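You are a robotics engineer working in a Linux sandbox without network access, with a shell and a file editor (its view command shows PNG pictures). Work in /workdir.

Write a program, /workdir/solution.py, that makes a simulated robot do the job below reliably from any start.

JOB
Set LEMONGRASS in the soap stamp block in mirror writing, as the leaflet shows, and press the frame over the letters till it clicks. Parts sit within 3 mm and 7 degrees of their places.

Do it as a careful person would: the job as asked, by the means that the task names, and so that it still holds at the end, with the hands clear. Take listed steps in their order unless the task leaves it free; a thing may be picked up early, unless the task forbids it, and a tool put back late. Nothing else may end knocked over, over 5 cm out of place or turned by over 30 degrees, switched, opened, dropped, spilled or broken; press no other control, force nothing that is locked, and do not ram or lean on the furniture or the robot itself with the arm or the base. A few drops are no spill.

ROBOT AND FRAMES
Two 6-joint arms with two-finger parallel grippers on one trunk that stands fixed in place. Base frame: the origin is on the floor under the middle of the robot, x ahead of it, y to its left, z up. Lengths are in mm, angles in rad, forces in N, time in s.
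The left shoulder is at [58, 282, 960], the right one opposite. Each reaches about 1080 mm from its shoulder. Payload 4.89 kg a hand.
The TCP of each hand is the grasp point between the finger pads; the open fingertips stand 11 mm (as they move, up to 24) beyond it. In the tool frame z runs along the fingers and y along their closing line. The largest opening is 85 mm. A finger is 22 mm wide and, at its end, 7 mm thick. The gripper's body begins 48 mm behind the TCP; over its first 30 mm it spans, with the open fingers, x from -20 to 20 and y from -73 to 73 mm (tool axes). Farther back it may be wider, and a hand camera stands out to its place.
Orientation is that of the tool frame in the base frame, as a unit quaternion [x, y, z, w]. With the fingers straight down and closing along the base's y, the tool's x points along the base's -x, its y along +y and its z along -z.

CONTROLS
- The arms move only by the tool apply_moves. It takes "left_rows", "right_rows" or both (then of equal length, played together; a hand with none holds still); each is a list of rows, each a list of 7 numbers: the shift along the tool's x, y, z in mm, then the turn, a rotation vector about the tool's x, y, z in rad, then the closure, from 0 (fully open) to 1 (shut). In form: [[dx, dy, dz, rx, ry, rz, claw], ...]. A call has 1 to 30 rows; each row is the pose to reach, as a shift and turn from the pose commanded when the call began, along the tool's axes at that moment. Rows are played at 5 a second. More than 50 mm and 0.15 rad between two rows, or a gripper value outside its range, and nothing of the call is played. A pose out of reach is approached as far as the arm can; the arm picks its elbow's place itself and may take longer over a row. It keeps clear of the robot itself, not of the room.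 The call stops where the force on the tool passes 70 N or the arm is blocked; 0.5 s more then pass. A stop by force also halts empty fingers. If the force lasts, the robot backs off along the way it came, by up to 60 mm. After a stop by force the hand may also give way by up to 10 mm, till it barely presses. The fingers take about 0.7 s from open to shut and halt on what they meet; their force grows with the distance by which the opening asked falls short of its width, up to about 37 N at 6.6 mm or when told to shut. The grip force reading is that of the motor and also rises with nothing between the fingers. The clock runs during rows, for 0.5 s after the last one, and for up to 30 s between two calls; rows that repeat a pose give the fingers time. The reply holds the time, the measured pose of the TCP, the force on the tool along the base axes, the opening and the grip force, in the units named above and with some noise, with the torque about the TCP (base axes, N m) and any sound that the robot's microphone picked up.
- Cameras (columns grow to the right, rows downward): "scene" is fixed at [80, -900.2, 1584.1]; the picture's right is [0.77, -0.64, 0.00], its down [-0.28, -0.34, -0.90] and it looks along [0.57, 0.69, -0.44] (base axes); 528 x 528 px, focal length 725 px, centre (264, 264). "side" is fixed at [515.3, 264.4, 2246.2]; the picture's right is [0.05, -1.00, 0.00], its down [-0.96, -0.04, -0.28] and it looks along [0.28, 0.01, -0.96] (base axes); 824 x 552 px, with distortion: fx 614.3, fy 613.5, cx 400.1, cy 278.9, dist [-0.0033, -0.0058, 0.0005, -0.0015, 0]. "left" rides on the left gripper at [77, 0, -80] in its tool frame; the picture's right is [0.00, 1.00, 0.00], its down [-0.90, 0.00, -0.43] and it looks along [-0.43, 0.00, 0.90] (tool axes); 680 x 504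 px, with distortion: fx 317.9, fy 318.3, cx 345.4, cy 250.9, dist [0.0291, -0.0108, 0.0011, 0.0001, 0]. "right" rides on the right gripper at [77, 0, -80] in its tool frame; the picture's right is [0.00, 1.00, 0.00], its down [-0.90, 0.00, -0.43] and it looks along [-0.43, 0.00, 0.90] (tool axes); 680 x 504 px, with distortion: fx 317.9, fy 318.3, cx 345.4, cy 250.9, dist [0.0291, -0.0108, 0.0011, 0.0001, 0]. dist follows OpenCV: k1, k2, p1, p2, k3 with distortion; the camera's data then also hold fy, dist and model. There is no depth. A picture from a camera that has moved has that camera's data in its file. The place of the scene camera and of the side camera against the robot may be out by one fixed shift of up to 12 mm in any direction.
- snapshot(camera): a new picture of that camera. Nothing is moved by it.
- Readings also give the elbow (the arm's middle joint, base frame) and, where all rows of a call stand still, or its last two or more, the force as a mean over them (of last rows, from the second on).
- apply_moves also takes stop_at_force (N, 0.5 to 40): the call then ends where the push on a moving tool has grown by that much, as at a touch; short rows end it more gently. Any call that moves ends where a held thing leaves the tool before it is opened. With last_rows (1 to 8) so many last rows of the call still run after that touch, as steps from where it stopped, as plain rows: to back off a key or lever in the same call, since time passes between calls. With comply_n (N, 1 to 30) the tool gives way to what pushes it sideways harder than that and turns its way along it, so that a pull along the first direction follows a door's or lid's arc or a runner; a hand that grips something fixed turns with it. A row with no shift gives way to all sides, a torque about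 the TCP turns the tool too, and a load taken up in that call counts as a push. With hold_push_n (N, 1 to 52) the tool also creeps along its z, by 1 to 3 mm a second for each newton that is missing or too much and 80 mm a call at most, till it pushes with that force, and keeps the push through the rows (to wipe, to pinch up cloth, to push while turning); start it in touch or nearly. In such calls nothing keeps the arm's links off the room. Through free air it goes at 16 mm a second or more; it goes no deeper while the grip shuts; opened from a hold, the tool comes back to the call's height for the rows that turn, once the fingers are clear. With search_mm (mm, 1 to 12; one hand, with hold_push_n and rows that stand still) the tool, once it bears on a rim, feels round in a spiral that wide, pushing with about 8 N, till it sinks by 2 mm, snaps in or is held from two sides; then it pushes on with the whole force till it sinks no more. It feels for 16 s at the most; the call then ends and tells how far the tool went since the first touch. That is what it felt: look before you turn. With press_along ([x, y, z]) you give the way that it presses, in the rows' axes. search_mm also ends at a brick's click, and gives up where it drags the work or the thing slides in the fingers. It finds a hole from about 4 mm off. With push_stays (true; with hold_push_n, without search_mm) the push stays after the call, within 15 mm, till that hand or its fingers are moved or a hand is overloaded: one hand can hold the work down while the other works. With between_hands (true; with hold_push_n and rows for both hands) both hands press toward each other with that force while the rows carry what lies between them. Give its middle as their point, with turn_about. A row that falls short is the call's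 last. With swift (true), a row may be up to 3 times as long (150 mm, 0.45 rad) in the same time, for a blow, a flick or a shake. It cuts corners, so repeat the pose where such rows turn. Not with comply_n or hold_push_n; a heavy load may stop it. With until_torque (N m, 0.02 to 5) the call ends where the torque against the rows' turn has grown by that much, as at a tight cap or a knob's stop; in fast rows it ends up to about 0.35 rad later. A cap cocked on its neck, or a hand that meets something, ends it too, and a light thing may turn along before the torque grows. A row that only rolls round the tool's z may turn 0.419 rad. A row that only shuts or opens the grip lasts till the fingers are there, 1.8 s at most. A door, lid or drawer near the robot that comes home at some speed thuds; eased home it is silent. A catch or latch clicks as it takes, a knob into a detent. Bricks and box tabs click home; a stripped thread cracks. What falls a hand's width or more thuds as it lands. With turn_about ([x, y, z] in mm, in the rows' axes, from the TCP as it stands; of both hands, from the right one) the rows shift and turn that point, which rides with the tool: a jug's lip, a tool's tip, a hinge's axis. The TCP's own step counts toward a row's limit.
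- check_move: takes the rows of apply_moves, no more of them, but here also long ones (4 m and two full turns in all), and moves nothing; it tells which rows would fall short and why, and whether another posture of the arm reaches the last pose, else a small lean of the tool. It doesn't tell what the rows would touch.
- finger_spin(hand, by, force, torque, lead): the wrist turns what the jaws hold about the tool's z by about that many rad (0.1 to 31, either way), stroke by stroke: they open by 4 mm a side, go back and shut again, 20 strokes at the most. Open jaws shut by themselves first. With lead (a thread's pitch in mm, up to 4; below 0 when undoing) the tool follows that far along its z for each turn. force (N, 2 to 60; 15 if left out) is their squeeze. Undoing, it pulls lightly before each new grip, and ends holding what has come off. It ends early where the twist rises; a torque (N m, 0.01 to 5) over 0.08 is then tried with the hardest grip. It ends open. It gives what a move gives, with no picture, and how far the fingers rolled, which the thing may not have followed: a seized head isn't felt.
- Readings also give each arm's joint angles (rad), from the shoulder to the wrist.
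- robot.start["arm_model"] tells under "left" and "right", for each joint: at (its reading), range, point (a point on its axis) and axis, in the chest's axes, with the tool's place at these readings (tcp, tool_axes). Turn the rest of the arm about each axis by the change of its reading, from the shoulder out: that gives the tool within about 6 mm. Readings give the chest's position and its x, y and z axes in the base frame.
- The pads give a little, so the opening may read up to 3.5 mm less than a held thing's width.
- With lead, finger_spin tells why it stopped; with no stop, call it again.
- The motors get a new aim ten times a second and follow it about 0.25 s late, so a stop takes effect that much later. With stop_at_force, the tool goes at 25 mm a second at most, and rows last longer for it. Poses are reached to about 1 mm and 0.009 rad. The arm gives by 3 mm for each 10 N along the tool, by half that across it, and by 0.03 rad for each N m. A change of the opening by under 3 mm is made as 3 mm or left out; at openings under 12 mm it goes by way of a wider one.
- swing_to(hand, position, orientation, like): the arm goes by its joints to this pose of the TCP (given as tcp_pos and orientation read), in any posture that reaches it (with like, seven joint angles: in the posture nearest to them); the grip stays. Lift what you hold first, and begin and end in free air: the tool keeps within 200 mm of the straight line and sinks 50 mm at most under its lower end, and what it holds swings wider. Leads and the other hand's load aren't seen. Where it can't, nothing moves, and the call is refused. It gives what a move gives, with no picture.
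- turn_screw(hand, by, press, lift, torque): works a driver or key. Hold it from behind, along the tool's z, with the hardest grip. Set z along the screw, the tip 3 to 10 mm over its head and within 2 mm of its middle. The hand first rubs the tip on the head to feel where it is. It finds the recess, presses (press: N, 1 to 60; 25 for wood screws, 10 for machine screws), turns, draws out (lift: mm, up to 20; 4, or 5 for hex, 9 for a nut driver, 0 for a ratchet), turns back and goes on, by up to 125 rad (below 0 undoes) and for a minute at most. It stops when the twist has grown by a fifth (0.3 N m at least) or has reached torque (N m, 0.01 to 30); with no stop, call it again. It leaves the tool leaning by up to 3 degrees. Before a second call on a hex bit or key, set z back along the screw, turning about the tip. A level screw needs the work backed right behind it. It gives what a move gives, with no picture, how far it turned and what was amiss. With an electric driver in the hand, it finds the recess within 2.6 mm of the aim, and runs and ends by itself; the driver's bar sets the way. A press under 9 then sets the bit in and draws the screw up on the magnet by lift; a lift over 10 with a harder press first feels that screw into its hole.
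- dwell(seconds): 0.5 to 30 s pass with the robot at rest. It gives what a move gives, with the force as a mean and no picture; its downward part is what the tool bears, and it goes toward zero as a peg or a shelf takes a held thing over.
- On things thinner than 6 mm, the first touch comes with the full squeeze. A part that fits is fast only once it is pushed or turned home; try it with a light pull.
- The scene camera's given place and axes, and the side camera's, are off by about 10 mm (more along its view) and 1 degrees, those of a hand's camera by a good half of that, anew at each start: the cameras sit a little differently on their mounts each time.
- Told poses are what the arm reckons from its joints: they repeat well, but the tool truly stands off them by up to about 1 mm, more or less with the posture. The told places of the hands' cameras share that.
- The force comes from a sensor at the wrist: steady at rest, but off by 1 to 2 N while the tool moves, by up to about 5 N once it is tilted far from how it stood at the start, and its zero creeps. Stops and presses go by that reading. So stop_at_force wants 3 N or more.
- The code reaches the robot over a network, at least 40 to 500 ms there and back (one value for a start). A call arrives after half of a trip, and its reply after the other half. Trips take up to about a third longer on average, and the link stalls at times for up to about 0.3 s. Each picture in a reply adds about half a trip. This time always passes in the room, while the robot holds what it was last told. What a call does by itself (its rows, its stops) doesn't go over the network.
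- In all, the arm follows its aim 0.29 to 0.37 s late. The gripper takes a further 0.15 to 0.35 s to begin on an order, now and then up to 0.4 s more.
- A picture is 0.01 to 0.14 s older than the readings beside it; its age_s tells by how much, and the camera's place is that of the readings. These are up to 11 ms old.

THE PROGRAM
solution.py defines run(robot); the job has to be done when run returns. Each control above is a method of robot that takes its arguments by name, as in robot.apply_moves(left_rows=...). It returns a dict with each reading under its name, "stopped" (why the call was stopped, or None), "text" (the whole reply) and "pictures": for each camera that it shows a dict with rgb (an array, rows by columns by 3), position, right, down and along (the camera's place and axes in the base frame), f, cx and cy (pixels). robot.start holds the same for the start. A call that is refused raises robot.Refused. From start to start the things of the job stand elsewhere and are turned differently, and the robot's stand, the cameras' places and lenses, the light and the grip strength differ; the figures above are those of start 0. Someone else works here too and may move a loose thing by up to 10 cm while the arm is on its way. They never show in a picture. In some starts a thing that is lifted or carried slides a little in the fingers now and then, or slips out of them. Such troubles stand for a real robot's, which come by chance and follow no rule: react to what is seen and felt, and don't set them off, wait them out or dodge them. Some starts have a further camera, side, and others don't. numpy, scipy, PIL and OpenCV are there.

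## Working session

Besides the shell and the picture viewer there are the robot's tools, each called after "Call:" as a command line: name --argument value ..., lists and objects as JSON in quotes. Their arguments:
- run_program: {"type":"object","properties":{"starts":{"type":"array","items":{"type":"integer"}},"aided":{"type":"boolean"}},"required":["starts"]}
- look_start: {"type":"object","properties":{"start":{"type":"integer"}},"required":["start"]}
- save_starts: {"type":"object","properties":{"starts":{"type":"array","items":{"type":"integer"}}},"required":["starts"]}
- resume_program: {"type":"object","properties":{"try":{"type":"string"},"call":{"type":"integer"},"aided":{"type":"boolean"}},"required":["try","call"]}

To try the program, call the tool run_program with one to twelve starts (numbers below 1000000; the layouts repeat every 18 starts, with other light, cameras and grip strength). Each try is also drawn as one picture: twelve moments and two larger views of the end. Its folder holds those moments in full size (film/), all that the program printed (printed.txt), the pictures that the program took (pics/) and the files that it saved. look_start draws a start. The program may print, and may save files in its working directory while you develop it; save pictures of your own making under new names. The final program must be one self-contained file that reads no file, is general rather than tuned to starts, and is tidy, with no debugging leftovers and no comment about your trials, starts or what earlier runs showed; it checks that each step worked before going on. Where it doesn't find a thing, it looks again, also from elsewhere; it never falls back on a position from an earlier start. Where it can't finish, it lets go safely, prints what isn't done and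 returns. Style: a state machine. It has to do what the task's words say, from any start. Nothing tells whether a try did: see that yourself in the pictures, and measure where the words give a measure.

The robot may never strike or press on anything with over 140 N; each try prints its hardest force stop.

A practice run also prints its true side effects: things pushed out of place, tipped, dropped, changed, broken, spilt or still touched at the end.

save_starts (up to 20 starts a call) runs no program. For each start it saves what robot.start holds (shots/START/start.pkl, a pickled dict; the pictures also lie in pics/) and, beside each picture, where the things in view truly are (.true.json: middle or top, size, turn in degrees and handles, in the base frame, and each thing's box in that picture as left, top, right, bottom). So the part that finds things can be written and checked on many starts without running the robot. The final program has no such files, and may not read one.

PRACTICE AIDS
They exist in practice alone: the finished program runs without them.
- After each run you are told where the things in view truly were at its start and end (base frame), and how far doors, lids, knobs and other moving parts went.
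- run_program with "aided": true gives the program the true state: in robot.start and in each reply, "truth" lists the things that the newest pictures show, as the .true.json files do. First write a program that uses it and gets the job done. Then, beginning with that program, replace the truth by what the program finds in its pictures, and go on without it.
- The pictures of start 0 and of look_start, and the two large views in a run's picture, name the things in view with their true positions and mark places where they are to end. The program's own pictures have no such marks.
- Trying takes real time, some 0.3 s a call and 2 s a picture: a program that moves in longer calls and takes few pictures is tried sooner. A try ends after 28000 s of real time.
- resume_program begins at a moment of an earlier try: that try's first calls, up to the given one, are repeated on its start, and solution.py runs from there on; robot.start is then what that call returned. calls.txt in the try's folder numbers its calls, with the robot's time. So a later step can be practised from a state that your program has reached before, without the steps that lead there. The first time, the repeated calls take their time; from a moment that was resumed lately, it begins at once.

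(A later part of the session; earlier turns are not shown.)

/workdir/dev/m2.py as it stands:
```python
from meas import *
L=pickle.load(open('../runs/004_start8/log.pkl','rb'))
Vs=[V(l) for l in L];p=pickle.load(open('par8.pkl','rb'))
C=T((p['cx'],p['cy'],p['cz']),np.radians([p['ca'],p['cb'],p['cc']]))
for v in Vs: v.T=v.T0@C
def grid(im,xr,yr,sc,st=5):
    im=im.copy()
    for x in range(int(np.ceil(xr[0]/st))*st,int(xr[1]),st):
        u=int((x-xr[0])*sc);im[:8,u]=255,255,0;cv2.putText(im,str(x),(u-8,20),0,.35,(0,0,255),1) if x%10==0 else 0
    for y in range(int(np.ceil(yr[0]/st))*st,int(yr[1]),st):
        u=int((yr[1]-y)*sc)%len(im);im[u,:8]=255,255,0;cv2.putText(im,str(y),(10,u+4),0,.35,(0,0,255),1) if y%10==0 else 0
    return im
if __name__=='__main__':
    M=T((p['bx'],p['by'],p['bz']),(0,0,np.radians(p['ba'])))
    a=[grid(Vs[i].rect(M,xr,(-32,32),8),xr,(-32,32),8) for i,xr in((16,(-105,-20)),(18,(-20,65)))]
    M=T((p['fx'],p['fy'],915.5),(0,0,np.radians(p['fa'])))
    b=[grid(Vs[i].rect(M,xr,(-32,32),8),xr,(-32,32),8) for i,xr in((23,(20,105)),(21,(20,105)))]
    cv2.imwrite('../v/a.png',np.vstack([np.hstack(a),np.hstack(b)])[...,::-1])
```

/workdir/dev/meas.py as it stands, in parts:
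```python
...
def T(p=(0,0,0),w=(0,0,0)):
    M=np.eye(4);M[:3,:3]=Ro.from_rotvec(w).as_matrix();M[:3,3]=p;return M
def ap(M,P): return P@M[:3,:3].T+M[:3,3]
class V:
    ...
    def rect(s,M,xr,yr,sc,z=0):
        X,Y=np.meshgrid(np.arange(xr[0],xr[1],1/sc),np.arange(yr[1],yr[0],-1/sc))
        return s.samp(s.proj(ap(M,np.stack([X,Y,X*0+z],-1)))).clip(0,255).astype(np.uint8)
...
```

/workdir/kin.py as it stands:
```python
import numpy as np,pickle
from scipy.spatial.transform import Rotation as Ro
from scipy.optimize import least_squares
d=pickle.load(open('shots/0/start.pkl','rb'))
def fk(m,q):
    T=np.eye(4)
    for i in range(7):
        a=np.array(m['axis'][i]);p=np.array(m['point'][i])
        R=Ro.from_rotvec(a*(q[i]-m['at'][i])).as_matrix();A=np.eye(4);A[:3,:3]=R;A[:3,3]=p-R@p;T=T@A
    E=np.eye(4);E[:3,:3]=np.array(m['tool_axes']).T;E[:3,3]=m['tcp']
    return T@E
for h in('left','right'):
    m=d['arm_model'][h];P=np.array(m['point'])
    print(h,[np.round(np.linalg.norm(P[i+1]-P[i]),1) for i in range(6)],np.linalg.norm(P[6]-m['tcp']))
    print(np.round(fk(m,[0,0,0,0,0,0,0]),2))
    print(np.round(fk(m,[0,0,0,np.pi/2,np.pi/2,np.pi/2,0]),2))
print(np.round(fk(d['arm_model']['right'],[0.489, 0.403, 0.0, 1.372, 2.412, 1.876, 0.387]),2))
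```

Call:
run_program --starts '[8]' --aided true

```text
start 8: the program ran to its end; ended at 175 s after 97 calls; force stops 0; side effects: none; picture: runs/005_start8/film.png
truly, at the start (base frame, mm): soap stamp block middle [677.0, 28.0, 910.0], turned -91.0 degrees; letter l middle [728.0, -310.0, 907.0], turned -108.0 degrees; letter e middle [708.0, 215.0, 924.0], turned 90.0 degrees; letter m middle [652.0, 170.0, 924.0], turned -90.0 degrees; letter o middle [708.0, 170.0, 924.0], turned -90.0 degrees; letter n middle [703.0, -238.0, 924.0], turned -85.0 degrees; letter g middle [695.0, -149.0, 924.0], turned 95.0 degrees; letter r middle [652.0, 260.0, 924.0], turned -90.0 degrees; letter a middle [640.0, -154.0, 924.0], turned -85.0 degrees; letter s middle [652.0, 215.0, 924.0], turned -90.0 degrees; letter s middle [699.0, -194.0, 924.0], turned -85.0 degrees; stamp frame middle [565.0, 43.0, 910.0], turned -85.0 degrees; letter p middle [647.0, -243.0, 924.0], turned -85.0 degrees; letter t middle [708.0, 260.0, 924.0], turned -90.0 degrees; brown letter holder middle [680.0, 215.0, 909.0], turned -90.0 degrees; beige letter holder middle [671.0, -196.0, 909.0], turned -85.0 degrees
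truly, at the end (base frame, mm): soap stamp block middle [677.0, 28.0, 910.0], turned -91.0 degrees; letter l middle [729.0, -326.0, 907.0], turned -31.0 degrees; letter e middle [708.0, 215.0, 924.0], turned 90.0 degrees; letter m middle [652.0, 170.0, 924.0], turned -90.0 degrees; letter o middle [708.0, 170.0, 924.0], turned -90.0 degrees; letter n middle [677.0, 20.0, 927.0], turned -91.0 degrees; letter g middle [706.0, -197.0, 924.0], turned 86.0 degrees; letter r middle [652.0, 260.0, 924.0], turned -90.0 degrees; letter a middle [650.0, -193.0, 924.0], turned -94.0 degrees; letter s middle [652.0, 215.0, 924.0], turned -90.0 degrees; letter s middle [702.0, -242.0, 924.0], turned -94.0 degrees; stamp frame middle [565.0, 43.0, 910.0], turned -85.0 degrees; letter p middle [643.0, -282.0, 924.0], turned -95.0 degrees; beige letter holder middle [674.0, -239.0, 909.0], turned -94.0 degrees; narrow white tray middle [565.0, 43.0, 903.0], turned -85.0 degrees; soap stamp leaflet middle [934.0, -27.0, 1033.0], turned -80.0 degrees
 0.1 None t 139.0 
lean-60 right at [ 455.4 -245.3 1014.9] err [-104.6    4.7  109.9] [1.45  1.046 1.294] F [0.7, 0.6, 0.4] w 18.0 0.1 None t 144.4 
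[-0.15, 0.08, 0.07]
 right at [ 559.9 -254.  1009.2] err [-0.1 -4.  -0.8] [1.452 1.047 1.293] F [0.2, 0.5, 0.7] w 18.0 0.1 None t 146.2 
 right at [ 559.7 -255.6 1010.3] err [-0.3 -5.6  0.3] [1.52  1.121 1.276] F [0.0, 0.9, 0.7] w 18.0 0.0 None t 147.4 
lean-70 right at [ 456.  -249.5 1023.8] err [-104.     0.5  118.8] [1.519 1.122 1.278] F [0.9, 0.4, 0.3] w 18.0 0.0 None t 152.7 
[-0.11, 0.12, 0.05]
 right at [ 560.  -254.9 1009.6] err [ 0.  -4.9 -0.4] [1.519 1.122 1.278] F [0.2, 0.7, 0.2] w 18.0 0.0 None t 154.5 
 right at [ 555.9 -135.4  994.9] err [-184.8   192.23   -2.65] [0.972 0.551 1.181] F [0.0, 1.9, -0.3] w 34.0 0.0 stopped in row 11 (right hand): the arm was blocked; the commanded pose is now the measured one t 157.3 
 right at [ 607.6 -192.1  987.4] err [-146.33  154.28   27.08] [ 0.012 -0.016  0.004] F [2.1, 5.0, 2.6] w 34.0 0.1 None t 158.7 
 right at [ 606.4 -189.8  982.1] err [-134.3   137.83   54.55] [ 0.012 -0.017  0.007] F [1.9, 4.3, 2.3] w 34.0 0.0 stopped in row 1 (right hand): the force on the tool changed by as much as was asked; the commanded pose now lies on the row's line, as far along as the tool got t 160.4 
grip right at [ 605.7 -190.5  982.9] err [-0.7 -0.7  0.8] [ 0.     0.007 -0.004] F [2.4, 3.9, 2.1] w 0.0 41.8 None t 163.1 
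 right at [ 608.3 -195.1  983.4] err [-132.4   132.53   -4.15] [-0.002  0.008 -0.002] F [0.7, 4.0, 1.1] w 0.0 41.5 None t 164.2 
   truth [('soap stamp block', [677.0, 28.0, 910.0], -91.0, 0), ('letter l', [728.0, -313.0, 907.0], -138.0, 90)]
 right at [ 571.7 -175.4  982.4] err [ 1.7  54.55 -2.08] [1.717 1.414 1.08 ] F [0.5, 1.1, 0.6] w 0.0 42.0 None t 166.5 
   truth [('soap stamp block', [677.0, 28.0, 910.0], -91.0, 0), ('letter l', [729.0, -326.0, 907.0], -31.0, 90)]
place right at [ 524.7 -176.6 1004.8] err [-45.3   53.35  72.32] [1.716 1.415 1.082] F [0.7, 0.8, 0.4] w 0.0 41.4 None t 170.0 
   truth [('soap stamp block', [677.0, 28.0, 910.0], -91.0, 0), ('letter l', [729.0, -326.0, 907.0], -31.0, 90)]
 right at [ 524.7 -176.6 1004.7] err [-45.3   53.35  72.22] [1.716 1.415 1.082] F [0.6, 0.9, 0.4] w 32.0 0.1 None t 172.7 
 right at [ 569.7 -175.4  982.4] err [-0.3  54.55 -0.08] [1.716 1.415 1.082] F [0.5, 1.4, 0.6] w 32.0 0.0 None t 174.3 
   truth [('soap stamp block', [677.0, 28.0, 910.0], -91.0, 0), ('letter l', [729.0, -326.0, 907.0], -31.0, 90)]
```

```bash
cd /workdir; cut -c1-260 runs/005_start8/printed.txt | head -62 | grep -v -E '^(left_|chest)'
```

```text
 left at [ 400.   399.5 1199.5] err [ 0.  -0.5 -0.5] [0. 0. 0.] F [-0.3, -0.8, -0.2] w 85.2 0.0 None t 2.3 
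 right at [ 560.   -79.8 1099.8] err [ 0.   0.2 -0.2] [ 0.002 -0.004  0.   ] F [-0.2, -0.6, -0.1] w 26.0 0.1 None t 4.5 
 left at [ 559.9  150.  1130.1] err [-0.1  0.   0.1] [0.003 0.001 0.004] F [-3.0, 1.0, 3.5] w 85.2 0.1 None t 8.9 
 right at [ 560.3  -79.9 1099.8] err [ 0.3  0.1 -0.2] [-0.001  0.001  0.003] F [0.3, 0.1, -0.3] w 26.0 0.1 None t 13.0 
 left at [ 400.3  400.7 1200.1] err [0.3 0.7 0.1] [ 0.004  0.002 -0.002] F [-0.4, -0.3, 0.4] w 85.2 0.1 None t 17.9 
 right at [ 702.2 -233.5  994.3] err [-0.36 -0.08 -0.2 ] [-0.003  0.003  0.005] F [0.2, 0.4, -0.4] w 30.0 0.0 None t 23.9 
 right at [ 702.7 -232.9  949.8] err [0.14 0.52 0.3 ] [-0.002  0.004 -0.004] F [0.0, -0.6, 0.8] w 30.0 0.1 None t 27.1 
grip right at [ 702.6 -232.9  949.9] err [0.04 0.52 0.4 ] [-0.002  0.004 -0.004] F [0.1, -0.6, 0.9] w 18.0 51.3 None t 29.5 
lift right at [ 702.5 -233.1  995. ] err [-0.06  0.32  0.5 ] [-0.002  0.004 -0.004] F [-0.2, -0.6, -0.4] w 18.0 52.2 None t 31.0 
   truth [('soap stamp block', [677.0, 28.0, 910.0], -91.0, 0), ('letter n', [703.0, -239.0, 969.0], -85.0, 0)]
 right at [676.8  25.1 986.6] err [-0.16  0.4   0.1 ] [0.    0.003 0.003] F [-0.3, 0.2, -0.1] w 18.0 51.5 None t 33.9 
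 right at [676.8  25.2 962.8] err [-0.16  0.5   0.3 ] [0.    0.003 0.003] F [0.2, 0.0, 0.2] w 18.0 51.6 None t 35.6 
insert right at [676.9  25.3 952. ] err [-0.06  0.6   2.5 ] [0.    0.    0.003] F [-1.1, -0.3, 5.1] w 18.0 52.3 None t 37.5 

   truth [('soap stamp block', [677.0, 28.0, 910.0], -91.0, 0), ('letter n', [677.0, 20.0, 927.0], -91.0, 0)]
 right at [676.9  25.4 952. ] err [-0.06  0.7   2.5 ] [0.    0.    0.003] F [-0.5, 0.0, 0.7] w 26.8 0.1 None t 40.3 
 right at [676.6  24.7 989.3] err [-0.36 -0.   -0.2 ] [0.    0.003 0.003] F [0.1, 0.6, -0.6] w 26.8 0.1 None t 41.8 
   truth [('soap stamp block', [677.0, 28.0, 910.0], -91.0, 0), ('letter n', [677.0, 20.0, 927.0], -91.0, 0)]
 right at [684.5 -44.6 991.9] err [-10.94 109.38  -2.6 ] [ 0.003 -0.003  1.917] F [-0.3, 1.0, 0.1] w 29.6 0.0 None t 45.0 
 right at [684.4 -44.4 946.3] err [-11.04 109.58  -3.2 ] [ 0.003 -0.003  1.919] F [-0.1, -1.0, 0.4] w 29.6 0.1 None t 48.3 
grip right at [684.4 -44.4 946.3] err [-11.04 109.58  -3.2 ] [ 0.003 -0.003  1.919] F [0.2, -0.9, 0.4] w 0.0 41.7 None t 50.8 
lift right at [684.5 -44.4 991.8] err [-10.94 109.58  -2.7 ] [ 0.003 -0.003  1.919] F [0.0, -0.4, -0.6] w 0.0 41.4 None t 52.4 
   truth [('soap stamp block', [677.0, 28.0, 910.0], -91.0, 0), ('letter g', [695.0, -149.0, 924.0], 95.0, 0)]
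 right at [ 507.7 -127.   983.6] err [-170.69 -167.68   -2.9 ] [ 0.002 -0.005  1.919] F [0.0, 0.3, 0.0] w 0.0 41.4 None t 58.8 
 right at [ 507.4 -126.5  959.2] err [-170.99 -167.18   -3.3 ] [ 0.002 -0.005  1.917] F [0.2, -0.3, 0.3] w 0.0 41.6 None t 60.4 
insert right at [ 507.5 -126.4  946.2] err [-170.89 -167.08   -3.3 ] [ 0.002 -0.005  1.917] F [0.0, 0.0, 0.0] w 0.0 41.4 None t 62.4 

   truth [('soap stamp block', [677.0, 28.0, 910.0], -91.0, 0), ('letter g', [695.0, -149.0, 924.0], 95.0, 0)]
 right at [ 507.5 -126.4  946.3] err [-170.89 -167.08   -3.2 ] [ 0.002 -0.005  1.917] F [0.0, 0.0, 0.1] w 26.0 0.0 None t 65.0 
 right at [ 507.2 -126.9  986.3] err [-171.19 -167.58   -3.2 ] [ 0.002 -0.005  1.917] F [0.3, -0.5, -0.4] w 26.0 0.0 None t 66.6 
   truth [('soap stamp block', [677.0, 28.0, 910.0], -91.0, 0), ('letter g', [695.0, -149.0, 924.0], 95.0, 0)]
 right at [699.  -98.9 991.5] err [59.44 50.12 -3.  ] [ 0.007 -0.006  1.921] F [-0.2, 0.3, -0.2] w 30.0 0.1 None t 69.1 
 right at [699.  -98.6 946.3] err [59.44 50.42 -3.2 ] [ 0.007 -0.006  1.921] F [-0.4, 0.1, 0.4] w 30.0 0.1 None t 72.5 
grip right at [699.  -98.5 946.3] err [59.44 50.52 -3.2 ] [ 0.007 -0.006  1.921] F [-0.3, 0.3, 0.3] w 0.0 42.0 None t 75.0 
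lift right at [699.  -98.7 991.1] err [59.44 50.32 -3.4 ] [ 0.007 -0.006  1.921] F [0.1, 0.0, -0.6] w 0.0 41.7 None t 76.6 
   truth [('soap stamp block', [677.0, 28.0, 910.0], -91.0, 0), ('letter a', [640.0, -154.0, 924.0], -85.0, 0)]
 right at [ 478.1 -138.4  983.1] err [-199.53 -209.9    -3.4 ] [ 0.008 -0.005  1.919] F [0.6, 0.0, 0.2] w 0.0 42.0 None t 79.3 
 right at [ 478.5 -138.3  959.1] err [-199.13 -209.8    -3.4 ] [ 0.008 -0.005  1.919] F [0.5, -0.3, 0.1] w 0.0 42.2 None t 81.0 
insert right at [ 478.8 -138.2  946.3] err [-198.83 -209.7    -3.2 ] [ 0.008 -0.005  1.919] F [-0.1, 0.1, 0.3] w 0.0 41.8 None t 82.9 

   truth [('soap stamp block', [677.0, 28.0, 910.0], -91.0, 0), ('letter a', [640.0, -154.0, 924.0], -85.0, 0)]
 right at [ 478.7 -138.2  946.3] err [-198.93 -209.7    -3.2 ] [ 0.008 -0.005  1.919] F [0.2, 0.0, 0.1] w 26.0 0.2 None t 85.6 
 right at [ 478.4 -138.2  986.6] err [-199.23 -209.7    -2.9 ] [ 0.008 -0.005  1.919] F [-0.1, -0.7, -0.8] w 26.0 0.0 None t 87.2 
   truth [('soap stamp block', [677.0, 28.0, 910.0], -91.0, 0), ('letter a', [640.0, -154.0, 924.0], -85.0, 0)]
 right at [715.8 -29.5 990.9] err [ 17.24 159.32  -3.6 ] [ 0.007 -0.01   1.919] F [0.1, -0.7, -0.2] w 30.0 0.1 None t 90.0 
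 right at [716.2 -29.6 946.7] err [ 17.64 159.22  -2.8 ] [ 0.007 -0.01   1.919] F [0.0, -0.1, 0.2] w 30.0 0.0 None t 93.3 
grip right at [716.2 -29.6 946.7] err [ 17.64 159.22  -2.8 ] [ 0.007 -0.01   1.919] F [0.2, -0.3, 0.1] w 0.0 41.3 None t 95.9 
lift right at [715.8 -29.2 991.5] err [ 17.24 159.62  -3.  ] [ 8.000e-03 -1.000e-03  1.919e+00] F [0.1, 0.0, -0.4] w 0.0 41.7 None t 97.5 
   truth [('soap stamp block', [677.0, 28.0, 910.0], -91.0, 0), ('letter s', [652.0, 215.0, 924.0], -90.0, 0), ('letter s', [699.0, -194.0, 924.0], -85.0, 0)]
 right at [ 446.7 -146.1  982.9] err [-234.   -250.75   -3.6 ] [ 0.002 -0.002  1.923] F [0.5, -0.5, 0.3] w 0.0 41.7 None t 100.6 
 right at [ 446.3 -146.6  959.5] err [-234.4  -251.25   -3.  ] [ 0.002 -0.002  1.923] F [0.5, -0.2, 0.0] w 0.0 42.1 None t 102.3 
insert right at [ 446.4 -146.8  946.1] err [-234.3  -251.45   -3.4 ] [ 0.002 -0.002  1.923] F [0.1, -0.2, 0.1] w 0.0 41.7 None t 104.3 

   truth [('soap stamp block', [677.0, 28.0, 910.0], -91.0, 0), ('letter s', [652.0, 215.0, 924.0], -90.0, 0), ('letter s', [699.0, -194.0, 924.0], -85.0, 0)]
 right at [ 446.4 -146.7  946.2] err [-234.3  -251.35   -3.3 ] [ 0.002 -0.002  1.915] F [0.0, -0.2, 0.3] w 26.0 0.1 None t 107.1 
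 right at [ 446.5 -146.5  986.5] err [-234.2  -251.15   -3.  ] [ 0.002 -0.002  1.915] F [-0.1, 0.0, -0.7] w 26.0 0.0 None t 108.7 
   truth [('soap stamp block', [677.0, 28.0, 910.0], -91.0, 0), ('letter s', [652.0, 215.0, 924.0], -90.0, 0), ('letter s', [699.0, -194.0, 924.0], -85.0, 0)]
 right at [ 738.4 -140.8 1001.2] err [178.4 109.2  -8.8] [ 0.22  -0.16   2.567] F [-0.2, 0.2, 0.1] w 18.0 0.1 None t 114.0 
lean35 right at [ 733.7 -134.1  961.3] err [173.7 115.9  56.3] [ 0.221 -0.17   2.564] F [0.0, 0.4, -1.0] w 18.0 0.1 stopped in row 2 (right hand): the force on the tool changed by as much as was asked; the commanded pose now lies on the row's line, as far alon
[-0.14, 0.07, -0.01]
 right at [ 560.  -250.6 1011.1] err [ 0.  -0.6  1.1] [-0.001  0.002 -0.   ] F [0.3, 0.8, -0.2] w 18.0 0.1 None t 119.1 
 right at [ 560.2 -251.7 1010.4] err [ 0.2 -1.7  0.4] [ 0.094 -0.227  1.447] F [0.1, 0.6, 0.3] w 18.0 0.1 None t 121.7 
```

View /workdir/runs/005_start8/film.png

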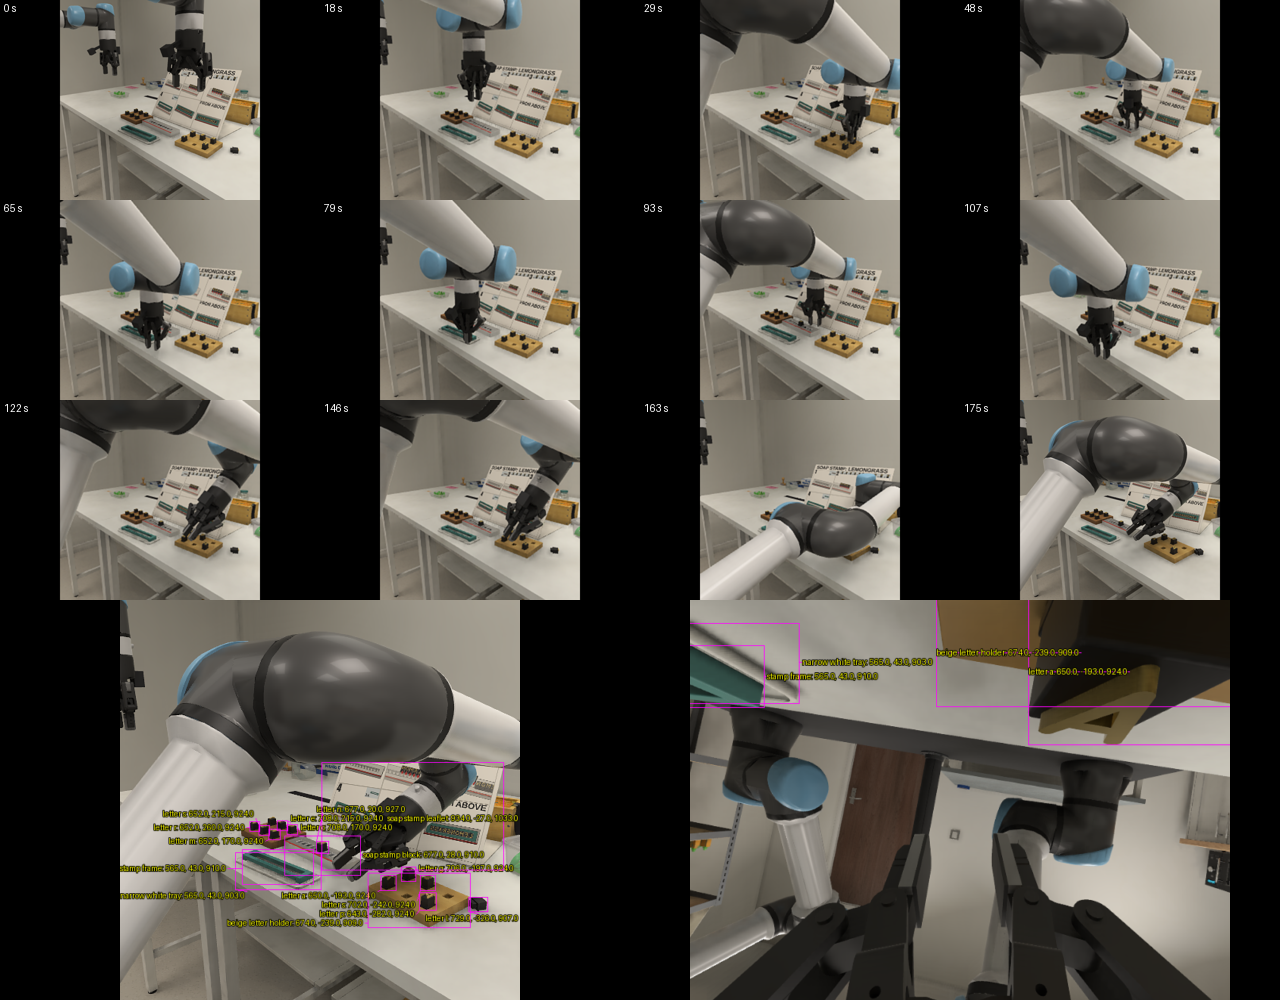

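```bash
cd /workdir/dev; cat > m5.py <<'E'
from m2 import *
L2=pickle.load(open('../runs/005_start8/log.pkl','rb'))
ims=[]
for i,A3 in((0,[[1,0,0],[0,0,-1],[0,1,0]]),(1,[[0,1,0],[0,0,-1],[-1,0,0]])):
    v=V(L2[i]);r=v.l['read'];Tt=np.eye(4);Tt[:3,:3]=Ro.from_quat(r['right_orientation']).as_matrix();Tt[:3,3]=r['right_tcp_pos']
    print(ap(np.linalg.inv(Tt),v.T[:3,3]))
    A=np.eye(4);A[:3,:3]=np.array(A3).T
    ims.append(grid(v.rect(Tt@A,(-110,110),(-35,200),3),(-110,110),(-35,200),3,10))
a=np.hstack(ims)
print([l['tag'] for l in L2[:8]])
b=np.hstack([cv2.resize(L2[i]['pic']['rgb'][220:440,235:455],None,fx=2,fy=2,interpolation=cv2.INTER_CUBIC) for i in(2,3,5)])
im=np.vstack([a,b])
cv2.imwrite('../v/b.png',((im/255)**.6*255).astype(np.uint8)[...,::-1])
E
python3 m5.py
```

```text
[  0.69 327.05  23.65]
[-326.93   -0.06   22.54]
['grip', 'grip', 'pregrasp', 'letter n', 'hover', 'preinsert', 'letter n', 'letter n']
```

View /workdir/v/b.png

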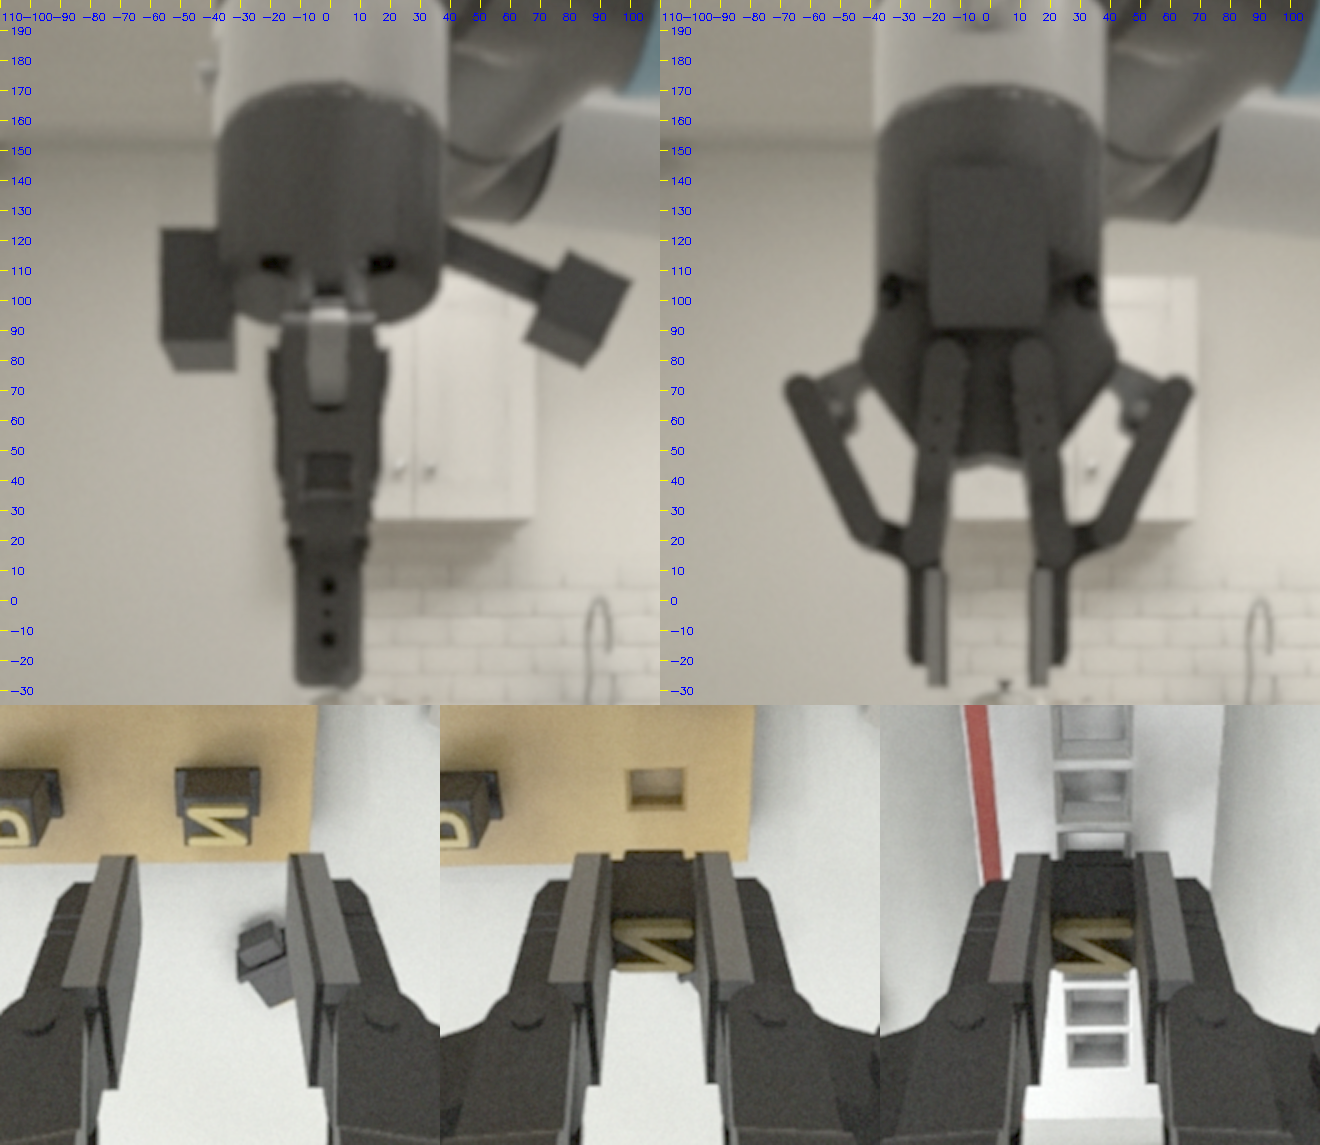

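```bash
cd /workdir; mkdir -p src; cat > src/a_head.py <<'E'
"""Set LEMONGRASS in the soap stamp block, in mirror writing, and click the frame over it.

All things are found with the hand cameras by fitting box models to the edges in the pictures.
Lengths are in mm, and a pose is a 4 x 4 matrix in the base frame unless its name says otherwise.
"""
from dataclasses import dataclass
from functools import lru_cache
from itertools import product

import cv2
import numpy as np
from scipy.spatial.transform import Rotation

WORD = "LEMONGRASS"
X, Y, Z = np.eye(3)


class Trouble(Exception):
    """A step did not work; the things have to be looked at anew."""


# ---------------------------------------------------------------- poses


def shift(x=0.0, y=0.0, z=0.0):
    pose = np.eye(4)
    pose[:3, 3] = x, y, z
    return pose


def turn(axis, degrees):
    return twist(np.r_[0, 0, 0, np.radians(degrees) * np.asarray(axis)])


def twist(six):
    """The pose made of a shift and a rotation vector."""
    pose = shift(*six[:3])
    pose[:3, :3] = cv2.Rodrigues(np.asarray(six[3:], float))[0]
    return pose


def untwist(pose):
    return np.r_[pose[:3, 3], Rotation.from_matrix(pose[:3, :3]).as_rotvec()]


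def inverse(pose):
    back = np.eye(4)
    back[:3, :3] = pose[:3, :3].T
    back[:3, 3] = -pose[:3, :3].T @ pose[:3, 3]
    return back


def carry(pose, points):
    return np.asarray(points, float) @ pose[:3, :3].T + pose[:3, 3]


def raised(pose, height):
    return shift(z=height) @ pose


def heading(vector):
    return np.degrees(np.arctan2(vector[1], vector[0]))


def angle(a, b):
    return np.degrees(np.arccos(np.clip(np.dot(a, b), -1, 1)))


def unit(vectors):
    return vectors / np.maximum(np.linalg.norm(vectors, axis=-1, keepdims=True), 1e-9)


def apart(a, b):
    """How far two poses lie from each other, in mm and in degrees."""
    six = untwist(inverse(a) @ b)
    return np.linalg.norm(six[:3]), np.degrees(np.linalg.norm(six[3:]))


def box(x, y, z):
    """Lower and upper corner of a box; a single number is a size that is centred on 0."""
    return np.array([(-s / 2, s / 2) if np.isscalar(s) else s for s in (x, y, z)], float).T


def corners(a_box):
    return np.array(list(product(*a_box.T)))


DOWN = turn(Y, 180)

E
cat > src/c_arm.py <<'E'
# ---------------------------------------------------------------- arms


class Arm:
    """One arm: where it can reach, and how it is moved."""

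    def __init__(self, link, name):
        self.link, self.name = link, name
        self.side = 1 if name == "left" else -1
        self.closure = 0.0
        self.camera_error = np.eye(4)
        self.calibrated = False
        model = link.start["arm_model"][name]
        point, axis = np.array(model["point"]), np.array(model["axis"])
        self.base = point[0] + link.start["chest position"]
        self.upper = np.linalg.norm(np.cross(point[3] - point[1], axis[1]))
        self.fore = np.linalg.norm(np.cross(point[4] - point[3], axis[1]))
        self.offset = abs((point[6] - point[0]) @ axis[1])
        self.wrist = abs((point[6] - point[5]) @ axis[5])
        self.hand = abs((model["tcp"] - point[5]) @ axis[6])
        self.limits = np.delete(model["range"], 2, axis=0) + (0.08, -0.08)
        self.limits[4] = 0.35, np.pi - 0.35
        self.rest = shift(430, 430 * self.side, 1190) @ DOWN

    @property
    def pose(self):
        pose = shift(*self.link.reading[self.name + "_tcp_pos"])
        pose[:3, :3] = Rotation.from_quat(self.link.reading[self.name + "_orientation"]).as_matrix()
        return pose

    @property
    def width(self):
        return self.link.reading[self.name + "_width"]

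    @property
    def force(self):
        return np.array(self.link.reading[self.name + "_ft_force"])

    def posture(self, pose):
        """Joint angles for a tool pose and points on the wrist and forearm, or None if out of reach."""
        flip = np.array([1, -self.side, 1])
        tool_x, tool_z = pose[:3, 0] * flip, pose[:3, 2] * flip
        third = (pose[:3, 3] - self.base) * flip - self.hand * tool_z
        radius = np.hypot(third[0], third[1])
        if radius < 2 * self.offset:
            return None
        pan = np.arctan2(third[1], third[0]) - np.arcsin(self.offset / radius)
        out, across = np.array([np.cos(pan), np.sin(pan), 0]), np.array([-np.sin(pan), np.cos(pan), 0])
        pitch = np.arctan2(-tool_z @ out, -tool_z[2])
        stub = np.cos(pitch) * out - np.sin(pitch) * Z
        second = third - self.wrist * stub
        ahead, up = second @ out, second[2]
        cosine = (ahead ** 2 + up ** 2 - self.upper ** 2 - self.fore ** 2) / (2 * self.upper * self.fore)
        if abs(cosine) >= 1:
            return None
        elbow = np.arccos(cosine)
        lift = np.arctan2(ahead, up) - np.arctan2(self.fore * np.sin(elbow), self.upper + self.fore * cosine)
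        bend = np.arccos(tool_z @ across)
        rolled = np.sin(bend) * across + np.cos(bend) * (np.sin(pitch) * out + np.cos(pitch) * Z)
        roll = np.arctan2(tool_x @ rolled, -tool_x @ stub)
        joints = np.array([pan, lift, elbow, lift + elbow - pitch, bend, roll])
        if (joints < self.limits[:, 0]).any() or (joints > self.limits[:, 1]).any():
            return None
        first = second - self.offset * across
        knee = self.upper * (np.sin(lift) * out + np.cos(lift) * Z)
        points = np.array([third, second, first, 0.7 * first + 0.3 * knee]) * flip + self.base
        return joints, points

    def attitude(self, joints):
        """The tool's orientation at these joint angles."""
        pan, lift, elbow, nod, bend, roll = joints
        pose = (turn(Z, np.degrees(pan)) @ turn(Y, np.degrees(lift + elbow - nod))
                @ turn(X, 90 - np.degrees(bend)) @ DOWN @ turn(Z, np.degrees(roll)))
        flip = np.diag([1, -self.side, 1, 1])
        return flip @ pose @ flip

    def line(self, start, goal):
        """Poses along a straight line, turning the way that the joints allow; None if there is none."""
        ends = [self.posture(start), self.posture(goal)]
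        if ends[0] is None or ends[1] is None:
            return None
        first, last = ends[0][0], ends[1][0]
        distance, degrees = apart(start, goal)
        if degrees < 20 and abs(last[5] - first[5]) < 2:
            return straight(start, goal, 30)
        count = int(max(distance / 30, np.linalg.norm(self.turns(last - first)) / 0.12)) + 1
        shares = np.arange(1, count + 1) / count
        return [shift(*start[:3, 3] + share * (goal[:3, 3] - start[:3, 3]))
                @ self.attitude(first + share * (last - first)) for share in shares]

    @staticmethod
    def turns(change):
        return abs(change[0]) + abs(change[5]), change[1] + change[2] - change[3], change[4]

    def play(self, poses, settle=1, **options):
        """Move through the poses; tells whether the call was stopped."""
        origin = inverse(self.pose)
        rows = [[*map(float, untwist(origin @ pose)), self.closure] for pose in poses]
        rows += rows[-1:] * settle
        return bool(self.link.act({self.name + "_rows": rows, **options})["stopped"])

    def follow(self, poses):
        """Move through free air."""
        while poses:
            count = 20
            part, poses = poses[:count], poses[count:]
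            stopped = self.play(part)
            distance, degrees = apart(self.pose, part[-1])
            if stopped or distance > 6 or degrees > 3:
                raise Trouble(f"the {self.name} arm did not get where it was sent")

    def glide(self, goal):
        self.follow(straight(self.pose, goal, 20))

    def feel(self, goal, force, step=2.0):
        """Move slowly toward the goal; tells whether something was touched on the way."""
        distance, _ = apart(self.pose, goal)
        return self.play(straight(self.pose, goal, max(step, distance / 26)), settle=2, stop_at_force=force)

    def set_width(self, width):
        """Open or shut the fingers, with the arm at rest."""
        self.closure = float(np.clip(1 - width / OPEN_WIDTH, 0, 1))
        self.play([self.pose], settle=3)

    def look(self):
        picture = self.link.robot.snapshot(camera=self.name)["pictures"][self.name]
        return View(self, picture)


def straight(start, goal, step):
    """Poses from start to goal, evenly spaced."""
    six = untwist(inverse(start) @ goal)
    count = int(max(np.linalg.norm(six[:3]) / step, np.linalg.norm(six[3:]) / 0.1)) + 1
    return [start @ twist(six * (index + 1) / count) for index in range(count)]


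class Link:
    """The robot with its newest readings."""

    def __init__(self, robot):
        self.robot = robot
        self.start = self.reading = robot.start

    def act(self, arguments):
        try:
            self.reading = self.robot.apply_moves(**arguments)
        except self.robot.Refused as refusal:
            raise Trouble(f"a move was refused: {refusal}") from refusal
        return self.reading

E
cat > dev/hook.py <<'E'


# ---- development hook: records all calls
import pickle as _pk, time as _tm
class _Rec:
    def __init__(s, robot):
        s._r=robot; s.log=[]; s.start=robot.start; s.Refused=robot.Refused; s.log.append(('start',{},s._slim(robot.start)))
    def _slim(s,r):
        if not isinstance(r,dict): return r
        r=dict(r)
        if 'pictures' in r: r['pictures']={c:dict(p,rgb=cv2.imencode('.png',p['rgb'])[1]) for c,p in r['pictures'].items() if c in('left','right')}
        return r
    def __getattr__(s,n):
        def f(**k):
            r=getattr(s._r,n)(**k); s.log.append((n,k,s._slim(r))); return r
        return f
_run=run
def run(robot):
    import builtins
    rec=_Rec(robot); global print
    def print(*a,**k): builtins.print(f'[{len(rec.log)-1}]',*a,**k)
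    try: _run(rec)
    finally:
        _pk.dump(rec.log,open('log.pkl','wb')); builtins.print('cpu',_tm.process_time())
E
cat > dev/t_survey.py <<'E'
OPEN_WIDTH=85.0
class View:
    def __init__(s,a,p): pass
def run(robot):
    link=Link(robot); arms=[Arm(link,'left'),Arm(link,'right')]
    for a in arms:
        j=a.posture(a.pose)[0]; print(np.round(j,3),link.reading[a.name+'_joint angles'],apart(a.attitude(j),a.pose)[1])
        a.follow(a.line(a.pose,a.rest))
    for a in arms:
        for y in(290,70):
            a.follow(a.line(a.pose,shift(590,y*a.side,1200)@turn(Y,-14)@DOWN)); a.look()
        a.follow(a.line(a.pose,a.rest))
E
cat src/a_head.py src/c_arm.py dev/t_survey.py dev/hook.py > solution.py; python3 - <<'E'
import pickle,numpy as np,sys
sys.path.insert(0,'.')
import solution as S
class R: start=pickle.load(open('shots/0/start.pkl','rb'))
l=S.Link(R)
exec(open('kin.py').read().split("for h in")[0])
rng=np.random.default_rng(0)
for n in('left','right'):
    a=S.Arm(l,n);print(a.base,a.upper,a.fore,a.offset,a.wrist,a.hand)
    for k in range(3):
        q=np.array([rng.uniform(-.5,.8),rng.uniform(0,1),0,rng.uniform(.3,1.5),rng.uniform(.7,2.4),rng.uniform(.6,2.5),rng.uniform(-2.8,2.8)])
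        T=fk(d['arm_model'][n],q);T[2,3]+=960;j=a.posture(T)[0];print(np.round(j-np.delete(q,2),3),round(S.apart(a.attitude(j),T)[1],3))
E
df -h /workdir | tail -1
```

```text
[ 59.9 420.2 959.9] 425.0405620296128 392.0424159261305 134.07294 100.04117 241.9718
[ 0.     0.001 -0.002 -0.001  0.     0.   ] 0.0
[ 0.     0.    -0.001 -0.     0.     0.   ] 0.0
[ 0.     0.    -0.001 -0.     0.     0.   ] 0.0
[  59.9 -419.8  959.9] 425.0088938253784 392.0510850780635 133.94193000000004 100.00664999999995 242.05076
[-0.     0.001 -0.002 -0.001 -0.    -0.   ] 0.0
[-0. -0.  0.  0. -0. -0.] 0.0
[-0.001 -0.     0.     0.    -0.001 -0.   ] 0.0
/dev/vda        252G  1.6G   80G   2% /
```

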